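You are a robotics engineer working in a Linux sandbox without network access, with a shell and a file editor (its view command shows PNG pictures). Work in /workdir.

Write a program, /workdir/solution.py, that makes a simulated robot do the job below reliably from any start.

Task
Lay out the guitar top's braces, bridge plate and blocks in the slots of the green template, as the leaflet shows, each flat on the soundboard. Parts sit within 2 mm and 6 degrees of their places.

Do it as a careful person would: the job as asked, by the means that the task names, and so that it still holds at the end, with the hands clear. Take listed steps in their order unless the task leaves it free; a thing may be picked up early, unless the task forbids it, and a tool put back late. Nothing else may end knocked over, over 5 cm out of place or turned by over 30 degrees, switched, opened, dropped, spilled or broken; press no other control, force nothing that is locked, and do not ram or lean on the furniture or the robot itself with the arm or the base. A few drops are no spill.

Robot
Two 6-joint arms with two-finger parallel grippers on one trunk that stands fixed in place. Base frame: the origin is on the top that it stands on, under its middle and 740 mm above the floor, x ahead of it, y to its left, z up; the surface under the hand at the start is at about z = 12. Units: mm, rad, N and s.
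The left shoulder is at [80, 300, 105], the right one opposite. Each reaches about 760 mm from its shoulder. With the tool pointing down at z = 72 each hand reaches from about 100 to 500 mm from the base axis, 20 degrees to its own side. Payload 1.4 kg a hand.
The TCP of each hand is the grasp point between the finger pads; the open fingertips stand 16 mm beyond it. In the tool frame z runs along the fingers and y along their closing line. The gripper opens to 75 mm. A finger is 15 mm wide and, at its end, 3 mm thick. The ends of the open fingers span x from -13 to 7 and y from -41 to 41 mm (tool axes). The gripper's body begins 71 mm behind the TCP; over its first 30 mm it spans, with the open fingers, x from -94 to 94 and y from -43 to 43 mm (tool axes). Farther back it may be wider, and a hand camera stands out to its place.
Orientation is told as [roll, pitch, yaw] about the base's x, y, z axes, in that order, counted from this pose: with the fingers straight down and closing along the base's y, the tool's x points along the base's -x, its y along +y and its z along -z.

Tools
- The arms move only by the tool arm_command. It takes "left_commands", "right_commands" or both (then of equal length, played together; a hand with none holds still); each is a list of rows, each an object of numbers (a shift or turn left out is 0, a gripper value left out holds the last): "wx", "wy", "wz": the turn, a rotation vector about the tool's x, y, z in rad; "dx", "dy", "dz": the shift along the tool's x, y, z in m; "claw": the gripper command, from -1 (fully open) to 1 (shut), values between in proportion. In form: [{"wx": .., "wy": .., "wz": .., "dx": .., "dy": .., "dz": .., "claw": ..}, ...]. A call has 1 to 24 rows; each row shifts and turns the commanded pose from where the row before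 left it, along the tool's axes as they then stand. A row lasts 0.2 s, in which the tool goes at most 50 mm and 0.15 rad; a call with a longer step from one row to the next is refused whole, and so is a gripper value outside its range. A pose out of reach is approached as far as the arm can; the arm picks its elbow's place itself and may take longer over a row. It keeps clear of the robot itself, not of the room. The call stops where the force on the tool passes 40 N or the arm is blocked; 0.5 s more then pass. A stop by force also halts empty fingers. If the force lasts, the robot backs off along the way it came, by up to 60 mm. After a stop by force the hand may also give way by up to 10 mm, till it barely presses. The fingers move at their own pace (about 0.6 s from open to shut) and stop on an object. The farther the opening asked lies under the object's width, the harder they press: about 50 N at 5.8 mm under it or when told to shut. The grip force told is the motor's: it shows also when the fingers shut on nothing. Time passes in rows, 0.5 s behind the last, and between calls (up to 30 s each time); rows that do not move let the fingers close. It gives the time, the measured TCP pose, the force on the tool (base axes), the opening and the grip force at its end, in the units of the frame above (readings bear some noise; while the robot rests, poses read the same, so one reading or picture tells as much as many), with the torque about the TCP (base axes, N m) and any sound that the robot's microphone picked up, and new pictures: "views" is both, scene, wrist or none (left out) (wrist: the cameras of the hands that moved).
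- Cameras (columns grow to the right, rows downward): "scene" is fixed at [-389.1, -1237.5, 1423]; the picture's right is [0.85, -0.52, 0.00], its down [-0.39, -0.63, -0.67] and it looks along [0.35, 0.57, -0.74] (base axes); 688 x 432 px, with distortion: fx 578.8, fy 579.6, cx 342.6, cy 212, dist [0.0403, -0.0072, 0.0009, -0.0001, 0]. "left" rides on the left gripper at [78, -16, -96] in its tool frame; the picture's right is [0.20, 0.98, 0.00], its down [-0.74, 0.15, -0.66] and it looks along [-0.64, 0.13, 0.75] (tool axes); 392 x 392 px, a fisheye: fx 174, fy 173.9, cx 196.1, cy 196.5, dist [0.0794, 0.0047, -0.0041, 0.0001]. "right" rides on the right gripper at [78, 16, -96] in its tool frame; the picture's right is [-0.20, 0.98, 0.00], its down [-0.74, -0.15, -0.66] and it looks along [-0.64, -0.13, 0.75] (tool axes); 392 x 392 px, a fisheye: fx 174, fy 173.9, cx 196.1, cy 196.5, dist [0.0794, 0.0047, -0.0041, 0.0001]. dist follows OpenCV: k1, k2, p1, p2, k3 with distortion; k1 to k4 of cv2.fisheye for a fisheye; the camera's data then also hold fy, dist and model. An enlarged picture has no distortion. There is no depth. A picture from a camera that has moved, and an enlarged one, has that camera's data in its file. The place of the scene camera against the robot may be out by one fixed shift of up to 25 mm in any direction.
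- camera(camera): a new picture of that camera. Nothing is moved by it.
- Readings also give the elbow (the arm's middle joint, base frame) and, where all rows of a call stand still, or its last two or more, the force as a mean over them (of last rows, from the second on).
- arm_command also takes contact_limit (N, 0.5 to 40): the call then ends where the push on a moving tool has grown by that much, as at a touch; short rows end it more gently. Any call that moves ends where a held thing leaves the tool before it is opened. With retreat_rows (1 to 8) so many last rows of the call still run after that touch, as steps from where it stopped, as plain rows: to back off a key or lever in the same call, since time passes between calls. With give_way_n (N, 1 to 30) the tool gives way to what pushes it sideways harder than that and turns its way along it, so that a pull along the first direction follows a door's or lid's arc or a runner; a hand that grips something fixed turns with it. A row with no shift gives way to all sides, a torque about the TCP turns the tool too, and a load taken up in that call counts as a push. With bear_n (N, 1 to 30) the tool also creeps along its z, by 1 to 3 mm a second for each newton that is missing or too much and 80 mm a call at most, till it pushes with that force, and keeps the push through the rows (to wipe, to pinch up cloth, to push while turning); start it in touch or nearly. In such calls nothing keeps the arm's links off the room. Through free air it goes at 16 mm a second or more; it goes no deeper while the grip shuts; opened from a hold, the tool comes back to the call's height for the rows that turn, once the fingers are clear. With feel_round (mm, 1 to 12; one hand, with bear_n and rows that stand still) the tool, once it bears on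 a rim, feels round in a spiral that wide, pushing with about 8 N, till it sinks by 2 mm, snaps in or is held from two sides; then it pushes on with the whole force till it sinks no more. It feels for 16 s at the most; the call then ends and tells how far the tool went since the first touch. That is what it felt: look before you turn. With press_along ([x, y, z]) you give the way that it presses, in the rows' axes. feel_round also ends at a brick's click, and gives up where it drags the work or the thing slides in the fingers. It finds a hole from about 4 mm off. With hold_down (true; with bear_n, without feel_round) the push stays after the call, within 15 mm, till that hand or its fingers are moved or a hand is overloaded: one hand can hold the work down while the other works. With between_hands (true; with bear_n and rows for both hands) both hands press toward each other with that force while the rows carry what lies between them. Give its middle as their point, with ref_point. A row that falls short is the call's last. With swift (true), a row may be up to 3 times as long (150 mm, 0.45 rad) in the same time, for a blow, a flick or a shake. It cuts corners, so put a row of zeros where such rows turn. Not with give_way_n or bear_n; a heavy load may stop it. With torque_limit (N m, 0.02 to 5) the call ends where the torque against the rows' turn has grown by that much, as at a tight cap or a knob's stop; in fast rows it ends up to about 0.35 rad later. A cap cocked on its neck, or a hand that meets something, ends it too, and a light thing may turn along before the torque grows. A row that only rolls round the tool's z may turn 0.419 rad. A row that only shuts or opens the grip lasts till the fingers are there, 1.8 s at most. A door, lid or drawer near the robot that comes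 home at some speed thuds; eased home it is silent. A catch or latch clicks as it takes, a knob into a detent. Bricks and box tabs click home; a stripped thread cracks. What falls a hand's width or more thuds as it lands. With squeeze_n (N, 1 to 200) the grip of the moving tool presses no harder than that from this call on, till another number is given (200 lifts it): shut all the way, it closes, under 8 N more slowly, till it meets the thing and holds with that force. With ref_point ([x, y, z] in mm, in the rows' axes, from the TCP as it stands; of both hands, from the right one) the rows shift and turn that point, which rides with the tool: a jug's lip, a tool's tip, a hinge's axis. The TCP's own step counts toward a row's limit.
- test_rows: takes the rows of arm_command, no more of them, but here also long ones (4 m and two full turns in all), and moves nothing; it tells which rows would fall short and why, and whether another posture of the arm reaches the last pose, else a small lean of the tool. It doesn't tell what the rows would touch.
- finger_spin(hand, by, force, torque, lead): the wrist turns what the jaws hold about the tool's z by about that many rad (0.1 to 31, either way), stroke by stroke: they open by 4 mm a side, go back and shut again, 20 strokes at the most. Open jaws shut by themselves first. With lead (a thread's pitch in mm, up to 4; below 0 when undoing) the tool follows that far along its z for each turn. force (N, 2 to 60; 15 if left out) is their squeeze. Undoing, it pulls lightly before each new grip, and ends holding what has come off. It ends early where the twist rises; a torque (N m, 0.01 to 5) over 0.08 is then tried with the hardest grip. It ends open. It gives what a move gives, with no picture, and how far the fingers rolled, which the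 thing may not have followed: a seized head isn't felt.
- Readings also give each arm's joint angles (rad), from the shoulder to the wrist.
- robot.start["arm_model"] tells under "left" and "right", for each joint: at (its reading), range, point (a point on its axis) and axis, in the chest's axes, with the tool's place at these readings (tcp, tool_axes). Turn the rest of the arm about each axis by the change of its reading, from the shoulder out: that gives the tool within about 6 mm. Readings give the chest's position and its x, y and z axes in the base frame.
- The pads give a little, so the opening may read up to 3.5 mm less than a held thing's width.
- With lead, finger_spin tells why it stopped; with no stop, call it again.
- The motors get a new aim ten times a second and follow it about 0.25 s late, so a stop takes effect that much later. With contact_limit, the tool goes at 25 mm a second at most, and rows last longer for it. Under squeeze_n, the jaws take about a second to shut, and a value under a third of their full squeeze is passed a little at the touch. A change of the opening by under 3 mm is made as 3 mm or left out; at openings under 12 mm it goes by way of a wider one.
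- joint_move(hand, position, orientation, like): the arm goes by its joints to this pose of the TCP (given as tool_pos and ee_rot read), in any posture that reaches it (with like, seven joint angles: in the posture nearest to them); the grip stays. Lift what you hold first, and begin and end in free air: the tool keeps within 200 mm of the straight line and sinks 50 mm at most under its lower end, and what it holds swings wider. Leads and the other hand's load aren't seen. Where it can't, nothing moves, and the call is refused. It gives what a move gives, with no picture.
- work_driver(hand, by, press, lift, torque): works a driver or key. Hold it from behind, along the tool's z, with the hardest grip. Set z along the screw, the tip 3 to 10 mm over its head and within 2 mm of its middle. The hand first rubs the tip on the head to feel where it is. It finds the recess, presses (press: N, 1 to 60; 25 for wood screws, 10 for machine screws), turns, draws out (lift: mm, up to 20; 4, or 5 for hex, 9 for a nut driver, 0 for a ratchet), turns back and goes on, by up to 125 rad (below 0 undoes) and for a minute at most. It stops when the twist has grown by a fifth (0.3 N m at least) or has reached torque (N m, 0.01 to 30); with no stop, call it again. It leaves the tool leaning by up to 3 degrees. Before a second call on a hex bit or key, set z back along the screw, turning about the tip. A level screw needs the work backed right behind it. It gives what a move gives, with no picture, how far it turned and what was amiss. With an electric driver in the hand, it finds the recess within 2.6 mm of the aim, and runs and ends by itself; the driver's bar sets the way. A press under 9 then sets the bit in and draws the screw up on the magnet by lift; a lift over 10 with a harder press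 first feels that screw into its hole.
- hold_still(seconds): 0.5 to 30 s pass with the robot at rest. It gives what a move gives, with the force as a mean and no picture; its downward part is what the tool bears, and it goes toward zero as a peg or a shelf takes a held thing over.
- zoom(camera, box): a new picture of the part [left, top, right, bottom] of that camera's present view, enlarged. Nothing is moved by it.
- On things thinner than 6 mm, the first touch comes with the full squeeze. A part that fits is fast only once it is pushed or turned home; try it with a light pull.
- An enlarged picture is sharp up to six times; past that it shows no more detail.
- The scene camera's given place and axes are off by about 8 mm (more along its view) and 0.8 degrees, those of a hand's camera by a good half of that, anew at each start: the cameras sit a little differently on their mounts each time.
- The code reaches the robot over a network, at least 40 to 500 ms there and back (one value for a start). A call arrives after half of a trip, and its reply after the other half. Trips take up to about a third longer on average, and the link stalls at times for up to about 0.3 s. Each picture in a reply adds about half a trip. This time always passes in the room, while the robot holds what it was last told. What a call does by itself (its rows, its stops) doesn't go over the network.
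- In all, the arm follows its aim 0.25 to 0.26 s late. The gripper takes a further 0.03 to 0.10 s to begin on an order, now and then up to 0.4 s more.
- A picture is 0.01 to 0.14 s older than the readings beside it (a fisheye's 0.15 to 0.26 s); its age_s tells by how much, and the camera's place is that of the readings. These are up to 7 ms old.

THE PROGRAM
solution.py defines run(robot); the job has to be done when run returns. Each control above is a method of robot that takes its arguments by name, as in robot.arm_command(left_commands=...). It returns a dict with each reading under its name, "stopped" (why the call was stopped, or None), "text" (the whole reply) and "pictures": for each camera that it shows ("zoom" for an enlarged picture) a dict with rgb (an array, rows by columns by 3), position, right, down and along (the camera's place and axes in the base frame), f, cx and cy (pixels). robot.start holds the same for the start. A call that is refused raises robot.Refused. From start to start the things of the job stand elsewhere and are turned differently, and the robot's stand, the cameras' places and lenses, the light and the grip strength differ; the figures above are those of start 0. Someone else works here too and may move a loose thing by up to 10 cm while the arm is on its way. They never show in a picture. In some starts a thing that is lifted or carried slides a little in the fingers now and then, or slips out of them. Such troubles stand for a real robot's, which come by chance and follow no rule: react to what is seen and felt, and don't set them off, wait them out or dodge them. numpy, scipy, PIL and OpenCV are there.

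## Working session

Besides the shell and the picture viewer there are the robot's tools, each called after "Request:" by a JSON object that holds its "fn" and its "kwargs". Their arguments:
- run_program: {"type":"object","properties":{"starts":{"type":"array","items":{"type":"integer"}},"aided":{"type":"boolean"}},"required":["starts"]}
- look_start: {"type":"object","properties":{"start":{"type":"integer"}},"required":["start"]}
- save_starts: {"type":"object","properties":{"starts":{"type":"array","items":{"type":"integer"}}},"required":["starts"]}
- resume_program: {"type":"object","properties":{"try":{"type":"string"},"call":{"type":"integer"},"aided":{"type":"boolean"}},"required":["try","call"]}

Start 0 reads:
clock: 0.0
left_tool_pos: [399.4, 296.5, 118.7]
left_ee_rot: [-0.009, -0.007, 0.009]
left_ft_force: [-0.3, -0.2, -0.1]
left_torque: [0.0, -0.06, -0.01]
left_width: 75.1
left_grip_force: 0.1
left_joint angles: [0.005, 0.429, 0.0, 1.325, 1.379, 1.562, 0.014]
left_elbow: [190.1, 299.0, 345.0]
right_tool_pos: [399.4, -296.5, 130.7]
right_ee_rot: [0.009, -0.007, -0.009]
right_ft_force: [-0.4, 0.7, -0.2]
right_torque: [0.0, -0.02, -0.04]
right_width: 75.1
right_grip_force: 0.1
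right_joint angles: [0.005, 0.433, 0.0, 1.272, 1.429, 1.562, 0.014]
right_elbow: [191.2, -299.1, 345.0]
chest position: [0.0, -0.1, 105.2]
chest axes: [[1.0, 0.0, 0.0], [0.0, 1.0, 0.0], [0.0, 0.0, 1.0]]
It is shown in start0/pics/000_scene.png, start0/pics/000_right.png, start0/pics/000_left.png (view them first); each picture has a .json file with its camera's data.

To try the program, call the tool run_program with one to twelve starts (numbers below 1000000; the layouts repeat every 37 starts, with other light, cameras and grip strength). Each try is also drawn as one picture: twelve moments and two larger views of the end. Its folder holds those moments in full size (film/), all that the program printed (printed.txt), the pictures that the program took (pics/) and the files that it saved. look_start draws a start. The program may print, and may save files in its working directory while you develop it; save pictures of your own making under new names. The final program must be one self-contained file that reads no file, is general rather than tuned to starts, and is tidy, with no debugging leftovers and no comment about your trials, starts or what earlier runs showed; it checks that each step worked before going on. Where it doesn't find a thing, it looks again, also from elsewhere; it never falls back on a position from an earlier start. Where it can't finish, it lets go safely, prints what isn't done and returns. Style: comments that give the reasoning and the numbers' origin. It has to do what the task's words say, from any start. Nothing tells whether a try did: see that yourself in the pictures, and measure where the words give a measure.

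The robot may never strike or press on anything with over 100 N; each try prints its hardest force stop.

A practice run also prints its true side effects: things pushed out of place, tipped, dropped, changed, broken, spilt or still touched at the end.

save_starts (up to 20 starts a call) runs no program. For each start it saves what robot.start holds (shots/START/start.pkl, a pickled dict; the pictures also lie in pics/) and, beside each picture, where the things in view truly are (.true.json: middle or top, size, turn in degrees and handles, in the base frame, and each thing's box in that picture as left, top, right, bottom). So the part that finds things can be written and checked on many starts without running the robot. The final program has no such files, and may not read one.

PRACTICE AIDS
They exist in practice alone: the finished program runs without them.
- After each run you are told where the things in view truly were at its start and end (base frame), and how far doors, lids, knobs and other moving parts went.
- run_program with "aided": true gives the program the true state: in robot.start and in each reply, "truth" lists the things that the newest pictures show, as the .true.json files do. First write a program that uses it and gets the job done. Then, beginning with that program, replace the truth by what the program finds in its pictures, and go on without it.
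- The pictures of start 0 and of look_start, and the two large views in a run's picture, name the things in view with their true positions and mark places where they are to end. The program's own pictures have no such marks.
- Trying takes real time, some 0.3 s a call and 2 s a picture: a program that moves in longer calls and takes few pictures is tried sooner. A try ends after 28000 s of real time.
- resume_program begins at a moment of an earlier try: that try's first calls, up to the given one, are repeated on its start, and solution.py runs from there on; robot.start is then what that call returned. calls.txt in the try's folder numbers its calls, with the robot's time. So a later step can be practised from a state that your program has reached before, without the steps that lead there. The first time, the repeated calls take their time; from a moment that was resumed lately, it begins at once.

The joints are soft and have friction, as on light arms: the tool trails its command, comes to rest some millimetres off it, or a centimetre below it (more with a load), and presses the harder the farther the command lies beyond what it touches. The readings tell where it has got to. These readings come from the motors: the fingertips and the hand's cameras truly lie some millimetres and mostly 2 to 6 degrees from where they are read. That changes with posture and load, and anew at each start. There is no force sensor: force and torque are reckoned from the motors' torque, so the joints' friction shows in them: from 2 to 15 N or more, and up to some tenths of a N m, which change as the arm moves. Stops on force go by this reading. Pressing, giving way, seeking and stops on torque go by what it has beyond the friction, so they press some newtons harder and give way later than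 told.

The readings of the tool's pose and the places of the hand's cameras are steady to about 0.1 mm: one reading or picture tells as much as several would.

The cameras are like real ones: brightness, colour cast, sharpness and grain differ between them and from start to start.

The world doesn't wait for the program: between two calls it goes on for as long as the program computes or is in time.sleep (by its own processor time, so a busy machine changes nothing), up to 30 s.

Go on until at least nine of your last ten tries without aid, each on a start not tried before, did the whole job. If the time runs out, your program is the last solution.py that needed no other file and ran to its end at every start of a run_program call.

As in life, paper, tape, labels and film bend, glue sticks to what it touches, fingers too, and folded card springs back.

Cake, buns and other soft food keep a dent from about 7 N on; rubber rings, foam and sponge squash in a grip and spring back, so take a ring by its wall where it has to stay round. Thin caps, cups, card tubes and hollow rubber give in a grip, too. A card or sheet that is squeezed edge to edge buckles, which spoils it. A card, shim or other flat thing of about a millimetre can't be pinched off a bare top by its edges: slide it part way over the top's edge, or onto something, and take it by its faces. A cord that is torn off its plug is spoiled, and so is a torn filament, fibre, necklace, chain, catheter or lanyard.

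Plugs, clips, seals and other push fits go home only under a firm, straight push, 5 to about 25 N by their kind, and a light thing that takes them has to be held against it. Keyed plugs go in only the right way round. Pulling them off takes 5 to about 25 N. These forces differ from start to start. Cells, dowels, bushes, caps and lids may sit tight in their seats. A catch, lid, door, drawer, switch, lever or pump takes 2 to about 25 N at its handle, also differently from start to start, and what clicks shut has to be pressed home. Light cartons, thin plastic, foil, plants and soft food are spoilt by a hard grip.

```bash
cd /workdir; ls -laR . | head -50; cat start0/pics/*.json; nproc; free -g; python3 -c "import cv2, numpy, scipy; print(cv2.__version__, numpy.__version__, scipy.__version__)"
```

```text
.:
total 16
drwxr-xr-x  4 agent agent 4096 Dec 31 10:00 .
drwxr-xr-x 22 root  root  4096 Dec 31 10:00 ..
drwxr-xr-x  2 agent agent 4096 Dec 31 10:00 pics
drwxr-xr-x  3 agent agent 4096 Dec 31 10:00 start0

./pics:
total 8
drwxr-xr-x 2 agent agent 4096 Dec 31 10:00 .
drwxr-xr-x 4 agent agent 4096 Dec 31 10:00 ..

./start0:
total 12
drwxr-xr-x 3 agent agent 4096 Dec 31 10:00 .
drwxr-xr-x 4 agent agent 4096 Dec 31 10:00 ..
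drwxr-xr-x 2 agent agent 4096 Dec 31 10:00 pics

./start0/pics:
total 872
drwxr-xr-x 2 agent agent   4096 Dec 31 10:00 .
drwxr-xr-x 3 agent agent   4096 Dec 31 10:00 ..
-rw-r--r-- 1 agent agent    271 Jan  1  1970 000_left.json
-rw-r--r-- 1 agent agent 224924 Jan  1  1970 000_left.png
-rw-r--r-- 1 agent agent    273 Jan  1  1970 000_right.json
-rw-r--r-- 1 agent agent 216012 Jan  1  1970 000_right.png
-rw-r--r-- 1 agent agent    276 Jan  1  1970 000_scene.json
-rw-r--r-- 1 agent agent 428865 Jan  1  1970 000_scene.png
{"position": [320.9, 280.5, 214.2], "right": [-0.2118, 0.9773, -0.0089], "down": [0.7328, 0.1648, 0.6602], "along": [0.6467, 0.1333, -0.751], "f": 174.0, "cx": 196.1, "cy": 196.5, "fy": 173.9, "dist": [0.0794, 0.0047, -0.0041, 0.0001], "model": "fisheye", "age_s": 0.192}{"position": [321.1, -280.8, 227.2], "right": [0.2108, 0.9775, 0.0108], "down": [0.7332, -0.1654, 0.6595], "along": [0.6465, -0.1312, -0.7516], "f": 174.0, "cx": 196.1, "cy": 196.5, "fy": 173.9, "dist": [0.0794, 0.0047, -0.0041, 0.0001], "model": "fisheye", "age_s": 0.213}{"position": [-389.1, -1237.5, 1423.0], "right": [0.853, -0.5219, 0.0], "down": [-0.3878, -0.6338, -0.6693], "along": [0.3493, 0.5709, -0.743], "f": 578.8, "cx": 342.6, "cy": 212.0, "fy": 579.6, "dist": [0.0403, -0.0072, 0.0009, -0.0001, 0], "model": "radial", "age_s": 0.092}2
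               total        used        free      shared  buff/cache   available
Mem:               3           0           3           0           0           3
Swap:              0           0           0
4.12.0 2.3.5 1.16.1
```

View /workdir/start0/pics/000_scene.png

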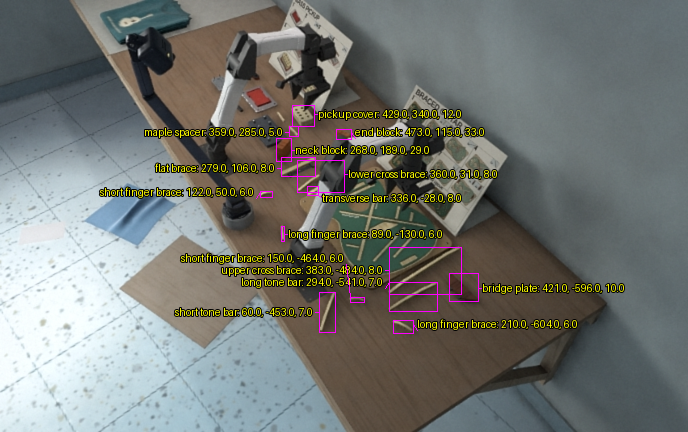

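View /workdir/start0/pics/000_right.png

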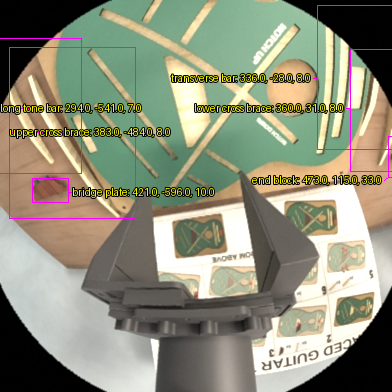

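View /workdir/start0/pics/000_left.png

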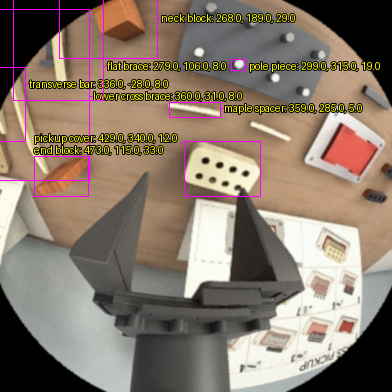

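Request:
{"fn": "save_starts", "kwargs": {"starts": [0,1,2,3,4,5,6,7,8,9,10,11,12,13,14,15,16,17,18,19]}}

```text
shots/0: start.pkl, pics/000_scene.true.json, pics/000_right.true.json, pics/000_left.true.json
shots/1: start.pkl, pics/000_scene.true.json, pics/000_right.true.json, pics/000_left.true.json
shots/2: start.pkl, pics/000_scene.true.json, pics/000_right.true.json, pics/000_left.true.json
shots/3: start.pkl, pics/000_scene.true.json, pics/000_right.true.json, pics/000_left.true.json
shots/4: start.pkl, pics/000_scene.true.json, pics/000_right.true.json, pics/000_left.true.json
shots/5: start.pkl, pics/000_scene.true.json, pics/000_right.true.json, pics/000_left.true.json
shots/6: start.pkl, pics/000_scene.true.json, pics/000_right.true.json, pics/000_left.true.json
shots/7: start.pkl, pics/000_scene.true.json, pics/000_right.true.json, pics/000_left.true.json
shots/8: start.pkl, pics/000_scene.true.json, pics/000_right.true.json, pics/000_left.true.json
shots/9: start.pkl, pics/000_scene.true.json, pics/000_right.true.json, pics/000_left.true.json
shots/10: start.pkl, pics/000_scene.true.json, pics/000_right.true.json, pics/000_left.true.json
shots/11: start.pkl, pics/000_scene.true.json, pics/000_right.true.json, pics/000_left.true.json
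shots/12: start.pkl, pics/000_scene.true.json, pics/000_right.true.json, pics/000_left.true.json
shots/13: start.pkl, pics/000_scene.true.json, pics/000_right.true.json, pics/000_left.true.json
shots/14: start.pkl, pics/000_scene.true.json, pics/000_right.true.json, pics/000_left.true.json
shots/15: start.pkl, pics/000_scene.true.json, pics/000_right.true.json, pics/000_left.true.json
shots/16: start.pkl, pics/000_scene.true.json, pics/000_right.true.json, pics/000_left.true.json
shots/17: start.pkl, pics/000_scene.true.json, pics/000_right.true.json, pics/000_left.true.json
shots/18: start.pkl, pics/000_scene.true.json, pics/000_right.true.json, pics/000_left.true.json
shots/19: start.pkl, pics/000_scene.true.json, pics/000_right.true.json, pics/000_left.true.json
```

Request:
{"fn": "look_start", "kwargs": {"start": 1}}

```text
clock: 0.0
left_tool_pos: [399.4, 296.1, 119.7]
left_ee_rot: [-0.011, -0.007, 0.005]
left_ft_force: [-0.5, -0.1, 0.3]
left_torque: [-0.03, -0.03, 0.03]
left_width: 74.9
left_grip_force: 0.1
left_joint angles: [0.005, 0.429, 0.0, 1.321, 1.384, 1.56, 0.01]
left_elbow: [190.0, 299.1, 344.9]
right_tool_pos: [308.9, -296.8, 180.9]
right_ee_rot: [0.014, -0.506, -0.012]
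right_ft_force: [0.4, 0.2, -0.3]
right_torque: [0.01, -0.02, -0.03]
right_width: 74.9
right_grip_force: 0.1
right_joint angles: [0.007, -0.363, 0.0, 1.932, 1.066, 1.567, 0.016]
right_elbow: [-14.0, -300.0, 352.0]
chest position: [-0.1, -0.1, 105.1]
chest axes: [[1.0, 0.0, 0.0], [0.0, 1.0, 0.0], [0.0, 0.0, 1.0]]
pictures: runs/002_start1/pics/000_scene.png, runs/002_start1/pics/000_right.png, runs/002_start1/pics/000_left.png
```

```bash
cd /workdir; ls shots/0 shots/0/pics; cat shots/0/pics/000_scene.true.json; echo; python3 -c "
import pickle
d=pickle.load(open('shots/0/start.pkl','rb'))
for k,v in d.items():
    if k=='pictures':
        for c,p in v.items(): print(c,{a:(b if a!='rgb' else b.shape) for a,b in p.items()})
    else: print(k,':',v)
"
```

```text
shots/0:
pics
start.pkl

shots/0/pics:
000_left.json
000_left.png
000_left.true.json
000_right.json
000_right.png
000_right.true.json
000_scene.json
000_scene.png
000_scene.true.json
{"time_s": 0.0, "things": [{"name": "lower cross brace", "centre": [360.0, 31.0, 8.0], "size": [280.0, 8.0, 16.0], "yaw": 10.0, "tilt": 0, "foot_top_z": [0.0, 16.0], "box": [297, 160, 344, 192]}, {"name": "upper cross brace", "centre": [383.0, -484.0, 8.0], "size": [280.0, 8.0, 16.0], "yaw": 4.0, "tilt": 0, "foot_top_z": [0.0, 16.0], "box": [389, 247, 461, 294]}, {"name": "transverse bar", "centre": [336.0, -28.0, 8.0], "size": [190.0, 12.0, 16.0], "yaw": -1.0, "tilt": 0, "foot_top_z": [0.0, 16.0], "box": [307, 186, 318, 195]}, {"name": "flat brace", "centre": [279.0, 106.0, 8.0], "size": [140.0, 15.0, 6.0], "yaw": 6.0, "tilt": 4, "foot_top_z": [0.0, 17.0], "box": [281, 157, 315, 176]}, {"name": "long tone bar", "centre": [294.0, -541.0, 7.0], "size": [170.0, 7.0, 14.0], "yaw": 0.0, "tilt": 0, "foot_top_z": [0.0, 14.0], "box": [389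, 282, 437, 311]}, {"name": "short tone bar", "centre": [60.0, -453.0, 7.0], "size": [130.0, 7.0, 14.0], "yaw": -139.0, "tilt": 0, "foot_top_z": [0.0, 14.0], "box": [319, 292, 335, 332]}, {"name": "long finger brace", "centre": [89.0, -130.0, 6.0], "size": [58.0, 7.0, 12.0], "yaw": -116.0, "tilt": 0, "foot_top_z": [0.0, 12.0], "box": [281, 226, 284, 241]}, {"name": "short finger brace", "centre": [122.0, 50.0, 6.0], "size": [40.0, 7.0, 12.0], "yaw": -14.0, "tilt": 0, "foot_top_z": [0.0, 12.0], "box": [260, 191, 272, 197]}, {"name": "long finger brace", "centre": [210.0, -604.0, 6.0], "size": [58.0, 7.0, 12.0], "yaw": 117.0, "tilt": 0, "foot_top_z": [0.0, 12.0], "box": [393, 320, 413, 333]}, {"name": "short finger brace", "centre": [150.0, -464.0, 6.0], "size": [40.0, 7.0, 12.0], "yaw": 140.0, "tilt": 0, "foot_top_z": [0.0, 12.0], "box": [350, 297, 364, 302]}, {"name": "bridge plate", "centre": [421.0, -596.0, 10.0], "size": [34.0, 112.0, 4.0], "yaw": 3.0, "tilt": 0, "foot_top_z": [8.0, 12.0], "box": [449, 273, 478, 301]}, {"name": "neck block", "centre": [268.0, 189.0, 29.0], "size": [26.0, 56.0, 58.0], "yaw": 120.0, "tilt": 0, "foot_top_z": [0.0, 58.0], "box": [276, 138, 291, 161]}, {"name": "end block", "centre": [473.0, 115.0, 33.0], "size": [15.0, 56.0, 66.0], "yaw": 24.0, "tilt": 0, "foot_top_z": [0.0, 66.0], "box": [336, 129, 351, 139]}, {"name": "pickup cover", "centre": [429.0, 340.0, 12.0], "size": [95.0, 53.0, 23.0], "yaw": -95.0, "tilt": 0, "foot_top_z": [0.0, 23.0], "box": [292, 105, 314, 126]}, {"name": "maple spacer", "centre": [359.0, 285.0, 5.0], "size": [60.0, 5.0, 9.0], "yaw": -87.0, "tilt": 0, "foot_top_z": [0.0, 9.0], "box": [289, 126, 298, 136]}, {"name": "pole piece", "centre": [299.0, 315.0, 19.0], "size": [10.0, 9.0, 21.0], "yaw": -90.0, "tilt": 0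, "foot_top_z": [8.0, 29.0]}]}
stopped : None
text : clock: 0.0
left_tool_pos: [399.4, 296.5, 118.7]
left_ee_rot: [-0.009, -0.007, 0.009]
left_ft_force: [-0.3, -0.2, -0.1]
left_torque: [0.0, -0.06, -0.01]
left_width: 75.1
left_grip_force: 0.1
left_joint angles: [0.005, 0.429, 0.0, 1.325, 1.379, 1.562, 0.014]
left_elbow: [190.1, 299.0, 345.0]
right_tool_pos: [399.4, -296.5, 130.7]
right_ee_rot: [0.009, -0.007, -0.009]
right_ft_force: [-0.4, 0.7, -0.2]
right_torque: [0.0, -0.02, -0.04]
right_width: 75.1
right_grip_force: 0.1
right_joint angles: [0.005, 0.433, 0.0, 1.272, 1.429, 1.562, 0.014]
right_elbow: [191.2, -299.1, 345.0]
chest position: [0.0, -0.1, 105.2]
chest axes: [[1.0, 0.0, 0.0], [0.0, 1.0, 0.0], [0.0, 0.0, 1.0]]
clock : 0.0
left_tool_pos : [399.4, 296.5, 118.7]
left_ee_rot : [-0.009, -0.007, 0.009]
left_ft_force : [-0.3, -0.2, -0.1]
left_torque : [0.0, -0.06, -0.01]
left_width : 75.1
left_grip_force : 0.1
left_joint angles : [0.005, 0.429, 0.0, 1.325, 1.379, 1.562, 0.014]
left_elbow : [190.1, 299.0, 345.0]
right_tool_pos : [399.4, -296.5, 130.7]
right_ee_rot : [0.009, -0.007, -0.009]
right_ft_force : [-0.4, 0.7, -0.2]
right_torque : [0.0, -0.02, -0.04]
right_width : 75.1
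right_grip_force : 0.1
right_joint angles : [0.005, 0.433, 0.0, 1.272, 1.429, 1.562, 0.014]
right_elbow : [191.2, -299.1, 345.0]
chest position : [0.0, -0.1, 105.2]
chest axes : [[1.0, 0.0, 0.0], [0.0, 1.0, 0.0], [0.0, 0.0, 1.0]]
scene {'position': array([ -389.1, -1237.5,  1423. ]), 'right': array([ 0.853 , -0.5219,  0.    ]), 'down': array([-0.3878, -0.6338, -0.6693]), 'along': array([ 0.3493,  0.5709, -0.743 ]), 'f': 578.8, 'cx': 342.6, 'cy': 212.0, 'fy': 579.6, 'dist': array([ 0.0403, -0.0072,  0.0009, -0.0001,  0.    ]), 'model': 'radial', 'age_s': 0.092, 'rgb': (432, 688, 3)}
right {'position': array([ 321.1, -280.8,  227.2]), 'right': array([0.2108, 0.9775, 0.0108]), 'down': array([ 0.7332, -0.1654,  0.6595]), 'along': array([ 0.6465, -0.1312, -0.7516]), 'f': 174.0, 'cx': 196.1, 'cy': 196.5, 'fy': 173.9, 'dist': array([ 0.0794,  0.0047, -0.0041,  0.0001]), 'model': 'fisheye', 'age_s': 0.213, 'rgb': (392, 392, 3)}
left {'position': array([320.9, 280.5, 214.2]), 'right': array([-0.2118,  0.9773, -0.0089]), 'down': array([0.7328, 0.1648, 0.6602]), 'along': array([ 0.6467,  0.1333, -0.751 ]), 'f': 174.0, 'cx': 196.1, 'cy': 196.5, 'fy': 173.9, 'dist': array([ 0.0794,  0.0047, -0.0041,  0.0001]), 'model': 'fisheye', 'age_s': 0.192, 'rgb': (392, 392, 3)}
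arm_model : {'left': {'at': [0.00454, 0.42935, 0.0, 1.3254, 1.37898, 1.56242, 0.01344], 'range': [[-2.58309, 3.01942], [-1.53589, 2.05949], [0.0, 0.0], [0.03491, 3.05433], [-1.53589, 1.53589], [0.03491, 3.10669], [-2.05949, 2.05949]], 'point': [[60.0, 300.0, -40.9], [80.0, 299.9, 0.0], [80.0, 299.9, 0.0], [189.9, 299.4, 240.1], [441.7, 298.2, 254.2], [481.8, 298.1, 180.5], [442.6, 298.0, 144.9]], 'axis': [[0.0, 0.0, -1.0], [0.0045, 1.0, 0.0], [0.0, 0.0, 0.0], [0.0045, 1.0, 0.0], [0.0045, 1.0, 0.0], [1.0, -0.0045, 0.0079], [-0.0078, 0.0084, 0.9999]], 'slides': [False, False, False, False, False, False, False], 'tcp': [399.6, 296.5, 13.6], 'tool_axes': [[-0.9999, -0.0088, -0.0077], [-0.0088, 0.9999, -0.0085], [0.0078, -0.0084, -0.9999]]}, 'right': {'at': [0.00454, 0.43337, 0.0, 1.272, 1.4289, 1.56207, 0.01309], 'range': [[-2.58309, 3.01942], [-1.53589, 2.05949], [0.0, 0.0], [0.03491, 3.05433], [-1.53589, 1.53589], [0.03491, 3.10669], [-2.05949, 2.05949]], 'point': [[60.0, -300.0, -40.9], [80.0, -299.9, 0.0], [80.0, -299.9, 0.0], [190.9, -299.4, 239.6], [441.7, -298.2, 266.2], [481.7, -298.1, 192.5], [442.5, -297.9, 156.9]], 'axis': [[0.0, 0.0, 1.0], [-0.0046, 1.0, 0.0], [0.0, 0.0, 0.0], [-0.0046, 1.0, 0.0], [-0.0046, 1.0, 0.0], [-1.0, -0.0046, -0.0073], [0.0073, 0.0087, -0.9999]], 'slides': [False, False, False, False, False, False, False], 'tcp': [399.5, -296.4, 25.6], 'tool_axes': [[-0.9999, 0.0085, -0.0072], [0.0084, 0.9999, 0.0088], [0.0073, 0.0087, -0.9999]]}}
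```

View /workdir/runs/002_start1/pics/000_scene.png

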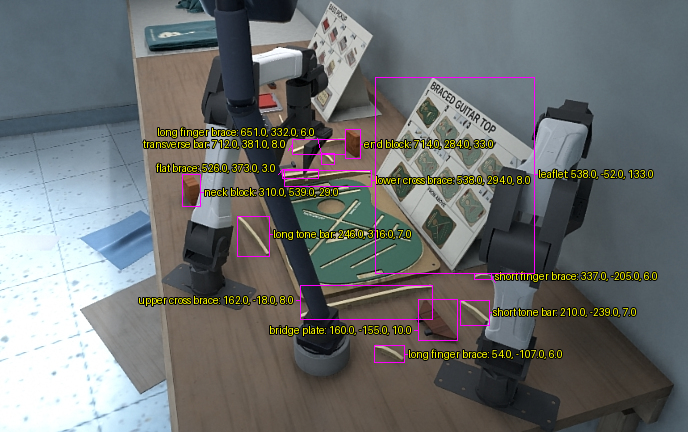

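View /workdir/runs/002_start1/pics/000_right.png

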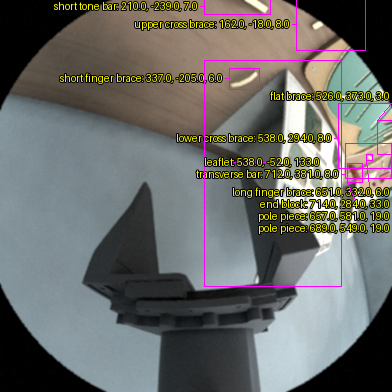

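Request:
{"fn": "save_starts", "kwargs": {"starts": [20,21,22,23,24,25,26,27,28,29,30,31,32,33,34,35,36,37,38,39]}}

```text
shots/20: start.pkl, pics/000_scene.true.json, pics/000_right.true.json, pics/000_left.true.json
shots/21: start.pkl, pics/000_scene.true.json, pics/000_right.true.json, pics/000_left.true.json
shots/22: start.pkl, pics/000_scene.true.json, pics/000_right.true.json, pics/000_left.true.json
shots/23: start.pkl, pics/000_scene.true.json, pics/000_right.true.json, pics/000_left.true.json
shots/24: start.pkl, pics/000_scene.true.json, pics/000_right.true.json, pics/000_left.true.json
shots/25: start.pkl, pics/000_scene.true.json, pics/000_right.true.json, pics/000_left.true.json
shots/26: start.pkl, pics/000_scene.true.json, pics/000_right.true.json, pics/000_left.true.json
shots/27: start.pkl, pics/000_scene.true.json, pics/000_right.true.json, pics/000_left.true.json
shots/28: start.pkl, pics/000_scene.true.json, pics/000_right.true.json, pics/000_left.true.json
shots/29: start.pkl, pics/000_scene.true.json, pics/000_right.true.json, pics/000_left.true.json
shots/30: start.pkl, pics/000_scene.true.json, pics/000_right.true.json, pics/000_left.true.json
shots/31: start.pkl, pics/000_scene.true.json, pics/000_right.true.json, pics/000_left.true.json
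shots/32: start.pkl, pics/000_scene.true.json, pics/000_right.true.json, pics/000_left.true.json
shots/33: start.pkl, pics/000_scene.true.json, pics/000_right.true.json, pics/000_left.true.json
shots/34: start.pkl, pics/000_scene.true.json, pics/000_right.true.json, pics/000_left.true.json
shots/35: start.pkl, pics/000_scene.true.json, pics/000_right.true.json, pics/000_left.true.json
shots/36: start.pkl, pics/000_scene.true.json, pics/000_right.true.json, pics/000_left.true.json
shots/37: start.pkl, pics/000_scene.true.json, pics/000_right.true.json, pics/000_left.true.json
shots/38: start.pkl, pics/000_scene.true.json, pics/000_right.true.json, pics/000_left.true.json
shots/39: start.pkl, pics/000_scene.true.json, pics/000_right.true.json, pics/000_left.true.json
```

```bash
cd /workdir; mkdir -p dev view; cat > dev/mont.py <<'E'
import cv2, numpy as np, sys
def mont(ims, cols, out=None, scale=1, labels=None):
    h=max(i.shape[0] for i in ims); w=max(i.shape[1] for i in ims)
    rows=(len(ims)+cols-1)//cols
    M=np.zeros((rows*h,cols*w,3),np.uint8)
    for k,i in enumerate(ims):
        i=i.copy()
        if i.ndim==2: i=cv2.cvtColor(i,cv2.COLOR_GRAY2BGR)
        if labels: cv2.putText(i,str(labels[k]),(4,18),0,0.6,(0,255,255),2)
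        M[(k//cols)*h:(k//cols)*h+i.shape[0],(k%cols)*w:(k%cols)*w+i.shape[1]]=i
    if scale!=1: M=cv2.resize(M,None,fx=scale,fy=scale,interpolation=cv2.INTER_AREA if scale<1 else cv2.INTER_CUBIC)
    if out: cv2.imwrite(out,M)
    return M
if __name__=='__main__':
    out=sys.argv[1]; cols=int(sys.argv[2]); sc=float(sys.argv[3]); fs=sys.argv[4:]
    mont([cv2.imread(f) for f in fs],cols,out,sc,[ '/'.join(f.split('/')[-3:]).replace('pics/','').replace('.png','') for f in fs])
E
python3 dev/mont.py view/a.png 3 0.9 $(for i in 0 1 2 3 4 5 6 7 8 9 10 11; do echo shots/$i/pics/000_scene.png; done)
```

```text
(no output)
```

View /workdir/view/a.png

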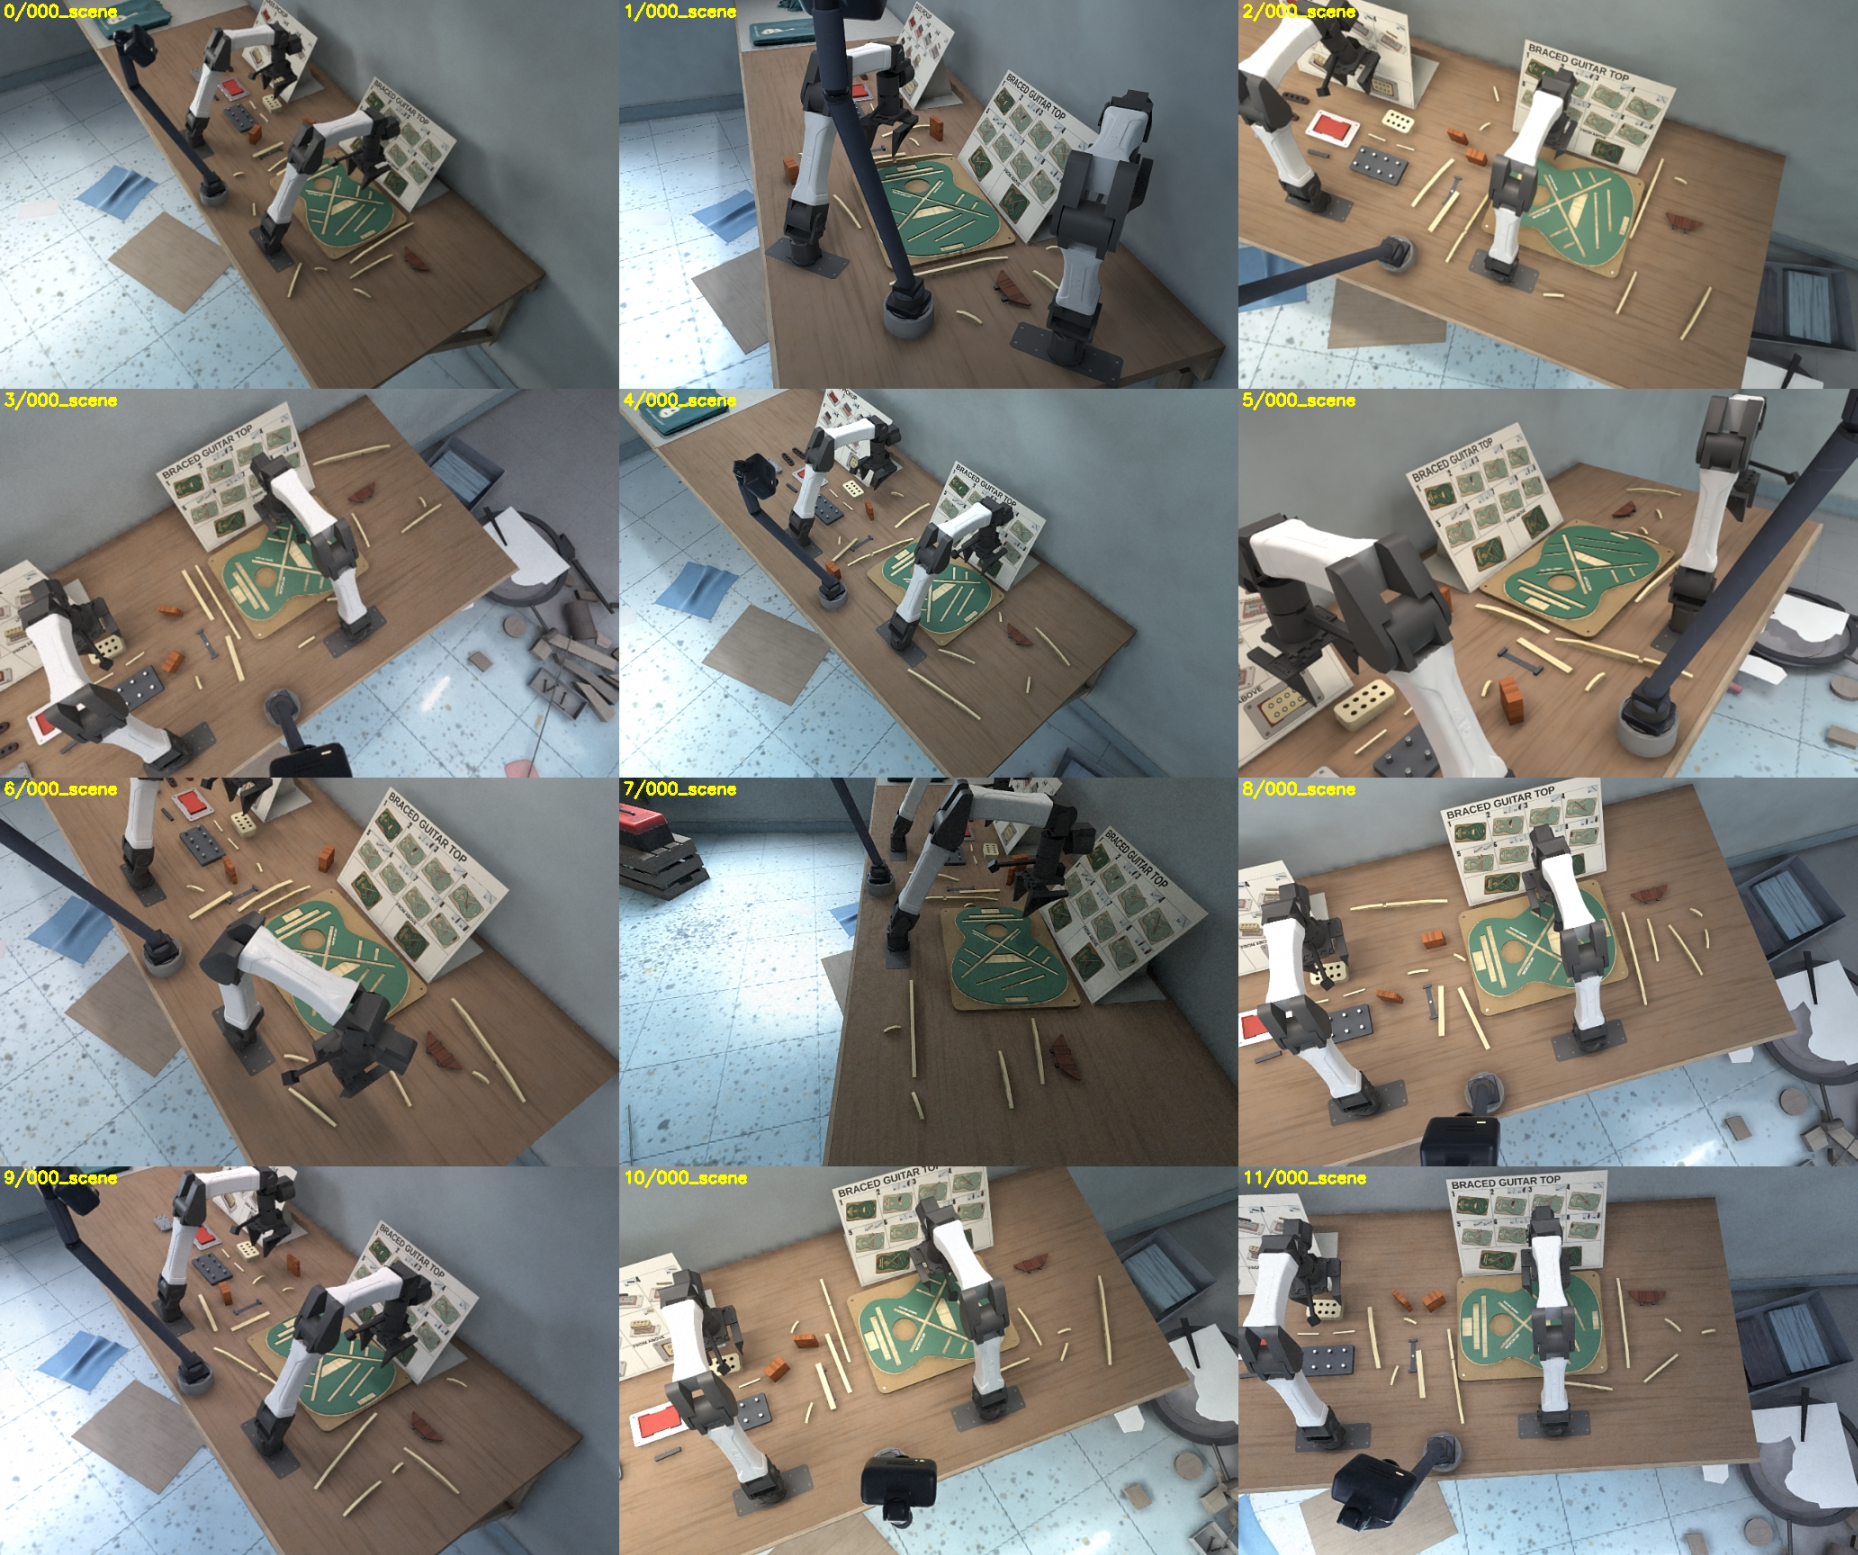

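```bash
cd /workdir; python3 dev/mont.py view/a.png 4 0.7 $(for i in $(seq 12 39); do echo shots/$i/pics/000_scene.png; done); python3 - <<'E'
import json,glob,pickle,numpy as np
names={}
for s in range(40):
    T={}
    for c in ['scene','left','right']:
        j=json.load(open(f'shots/{s}/pics/000_{c}.true.json'))
        for t in j['things']:
            T[(t['name'],tuple(t.get('centre',t.get('top',[]))))]=t
            names.setdefault(t['name'],[]).append(t)
        ex=[k for k in j if k not in('things','time_s')]
        if ex: print(ex)
    d=pickle.load(open(f'shots/{s}/start.pkl','rb'))
    print(s,len(T),d['left_tool_pos'],d['right_tool_pos'],d['pictures']['scene']['position'],d['pictures']['scene']['f'],[ (t['centre'],t['yaw']) for t in T.values() if t['name'] in('leaflet','template','soundboard')])
for n,v in names.items(): print(n,len(v),set(tuple(t['size']) for t in v), set(k for t in v for k in t))
E
```

```text
0 16 [399.4, 296.5, 118.7] [399.4, -296.5, 130.7] [ -389.1 -1237.5  1423. ] 578.8 []
1 16 [399.4, 296.1, 119.7] [308.9, -296.8, 180.9] [-644.2 -358.5  821. ] 578.8 [([538.0, -52.0, 133.0], -133.0)]
2 16 [399.5, 296.1, 131.7] [399.2, -297.2, 130.6] [  -3.4 -453.1 1169.8] 430.8 [([538.0, 380.0, 133.0], -90.0)]
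3 16 [399.6, 296.2, 129.8] [399.4, -296.8, 130.7] [ -37.7  -60.6 1223.1] 448.5 []
4 16 [400.1, 296.7, 110.6] [399.8, -297.3, 130.8] [ -472.8 -1031.4  1557.6] 578.8 []
5 16 [399.6, 297.2, 130.4] [86.9, -642.4, 131.0] [-214.7  554.2  730. ] 578.8 []
6 16 [399.3, 297.3, 133.6] [141.8, -542.4, 130.5] [ -67.4 -761.  1039.6] 504.8 []
7 16 [400.0, 296.4, 121.0] [399.6, -297.4, 130.6] [   92.7 -1107.2   712.4] 404.0 []
8 16 [399.8, 296.4, 130.1] [399.4, -296.3, 130.5] [-124.8 -132.1 1430.1] 578.8 []
9 16 [399.2, 296.3, 127.2] [399.4, -296.8, 130.5] [-249.2 -923.9 1130.1] 553.1 []
10 16 [399.6, 296.7, 133.7] [397.6, -296.6, 131.8] [-216.1  -29.2 1397.2] 578.8 []
11 16 [399.5, 296.7, 130.1] [399.4, -296.8, 130.7] [-166.6 -255.6 1451.9] 578.8 []
12 16 [399.1, 296.5, 132.3] [399.4, -297.0, 130.4] [-331.7 1183.6 1208.4] 578.8 []
13 16 [399.7, 296.2, 130.2] [399.4, -297.0, 130.7] [-180.2  -17.  1426.1] 562.0 []
14 16 [400.0, 296.7, 117.8] [397.4, -297.0, 131.7] [ 3.0000e-01 -1.9220e+02  1.1063e+03] 472.5 []
15 16 [399.7, 296.4, 130.1] [399.4, -296.4, 130.4] [ -95.7 -143.3 1140.8] 473.0 []
16 16 [399.5, 296.3, 129.9] [399.0, -296.7, 130.4] [ -544.7 -1104.7   867.7] 578.8 []
17 16 [399.0, 297.1, 130.4] [399.7, -296.7, 130.7] [-277.2  399.3  741.3] 481.8 []
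18 16 [399.4, 296.6, 130.2] [262.3, -469.7, 130.8] [ -578.  -1103.9  1426.8] 578.8 []
19 16 [399.6, 296.0, 129.7] [399.5, -296.7, 130.8] [-312.4 -868.3  653.5] 534.4 []
20 16 [399.2, 297.3, 129.9] [214.1, -509.8, 130.4] [ -427.  -1145.1  1577.7] 578.8 []
21 16 [399.4, 296.5, 131.1] [399.5, -296.8, 130.6] [-241.2 -928.6  810.7] 479.3 []
22 16 [399.5, 296.4, 130.6] [399.6, -297.2, 130.4] [-246.8  479.   659.7] 578.8 []
23 16 [399.8, 296.9, 116.6] [399.3, -297.1, 130.8] [-131.2 -440.1 1481.2] 578.8 []
24 16 [399.3, 296.5, 130.0] [399.5, -297.1, 130.4] [ -368.3 -1153.6  1423. ] 578.8 []
25 16 [399.1, 296.4, 130.3] [399.6, -296.5, 130.5] [  70.5 -255.1 1116. ] 570.7 []
26 16 [399.4, 297.1, 130.6] [183.9, -526.6, 131.2] [  -48.1 -1086.8  1265.6] 571.3 []
27 16 [399.7, 296.6, 124.7] [399.3, -296.9, 130.5] [-105.4  229.8 1041.6] 441.9 []
28 16 [399.6, 296.5, 130.4] [224.9, -503.0, 130.9] [-166.  -756.5 1212.4] 575.4 []
29 16 [399.5, 296.8, 123.2] [399.6, -296.6, 130.5] [ -661.6 -1185.   1286.2] 578.8 []
30 16 [399.2, 296.5, 130.4] [399.5, -296.9, 130.4] [-219.5  412.7  733.5] 540.7 []
31 16 [399.6, 296.4, 129.9] [399.7, -297.1, 130.7] [ -261.5 -1354.1  1156.5] 578.8 []
32 16 [399.7, 296.3, 130.5] [399.2, -296.8, 130.7] [ 114.2 -614.4  857.5] 464.8 [([624.0, 103.0, 133.0], -86.0)]
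33 16 [399.2, 296.5, 130.0] [399.0, -296.3, 130.9] [-143.4  261.5  934.3] 400.3 []
34 16 [399.3, 296.4, 118.1] [399.4, -297.0, 130.7] [-141.9  352.6  831.3] 411.2 []
35 16 [397.2, 296.6, 131.5] [399.5, -296.8, 130.7] [-412.3 1272.6 1200.1] 578.8 [([573.0, 130.0, 133.0], -91.0)]
36 16 [399.5, 296.5, 133.1] [399.3, -297.3, 130.7] [ -136.5 -1009.6   862.5] 471.7 [([588.0, 330.0, 133.0], -90.0)]
37 16 [399.7, 296.4, 118.5] [399.8, -296.3, 130.5] [ -49.2 -761.6  933.7] 457.6 []
38 16 [399.5, 296.1, 119.6] [308.9, -296.9, 180.9] [ 408.7 1312.2 1405.1] 578.8 [([538.0, -52.0, 133.0], -133.0)]
39 16 [399.1, 296.2, 131.6] [399.3, -297.1, 130.6] [-134.9  419.9 1305. ] 578.8 [([538.0, 380.0, 133.0], -90.0)]
lower cross brace 120 {(280.0, 8.0, 16.0)} {'name', 'size', 'tilt', 'box', 'yaw', 'foot_top_z', 'centre'}
upper cross brace 120 {(280.0, 8.0, 16.0)} {'name', 'size', 'tilt', 'box', 'yaw', 'foot_top_z', 'centre'}
transverse bar 120 {(190.0, 12.0, 16.0)} {'name', 'size', 'tilt', 'box', 'yaw', 'foot_top_z', 'centre'}
flat brace 120 {(140.0, 15.0, 6.0)} {'name', 'size', 'tilt', 'box', 'yaw', 'foot_top_z', 'centre'}
long tone bar 120 {(170.0, 7.0, 14.0)} {'name', 'size', 'tilt', 'box', 'yaw', 'foot_top_z', 'centre'}
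short tone bar 120 {(130.0, 7.0, 14.0)} {'name', 'size', 'tilt', 'box', 'yaw', 'foot_top_z', 'centre'}
long finger brace 231 {(58.0, 7.0, 12.0)} {'name', 'size', 'tilt', 'box', 'yaw', 'foot_top_z', 'centre'}
short finger brace 237 {(40.0, 7.0, 12.0)} {'name', 'size', 'tilt', 'box', 'yaw', 'foot_top_z', 'centre'}
bridge plate 117 {(34.0, 112.0, 4.0)} {'name', 'size', 'tilt', 'box', 'yaw', 'foot_top_z', 'centre'}
neck block 120 {(26.0, 56.0, 58.0)} {'name', 'size', 'tilt', 'box', 'yaw', 'foot_top_z', 'centre'}
end block 120 {(15.0, 56.0, 66.0)} {'name', 'size', 'tilt', 'box', 'yaw', 'foot_top_z', 'centre'}
pickup cover 102 {(95.0, 53.0, 23.0)} {'name', 'size', 'tilt', 'box', 'yaw', 'foot_top_z', 'centre'}
maple spacer 117 {(60.0, 5.0, 9.0)} {'name', 'size', 'tilt', 'box', 'yaw', 'foot_top_z', 'centre'}
pole piece 135 {(10.0, 9.0, 21.0)} {'name', 'size', 'tilt', 'box', 'yaw', 'foot_top_z', 'centre'}
leaflet 21 {(420.0, 193.0, 265.0)} {'name', 'size', 'tilt', 'box', 'yaw', 'foot_top_z', 'centre'}
```

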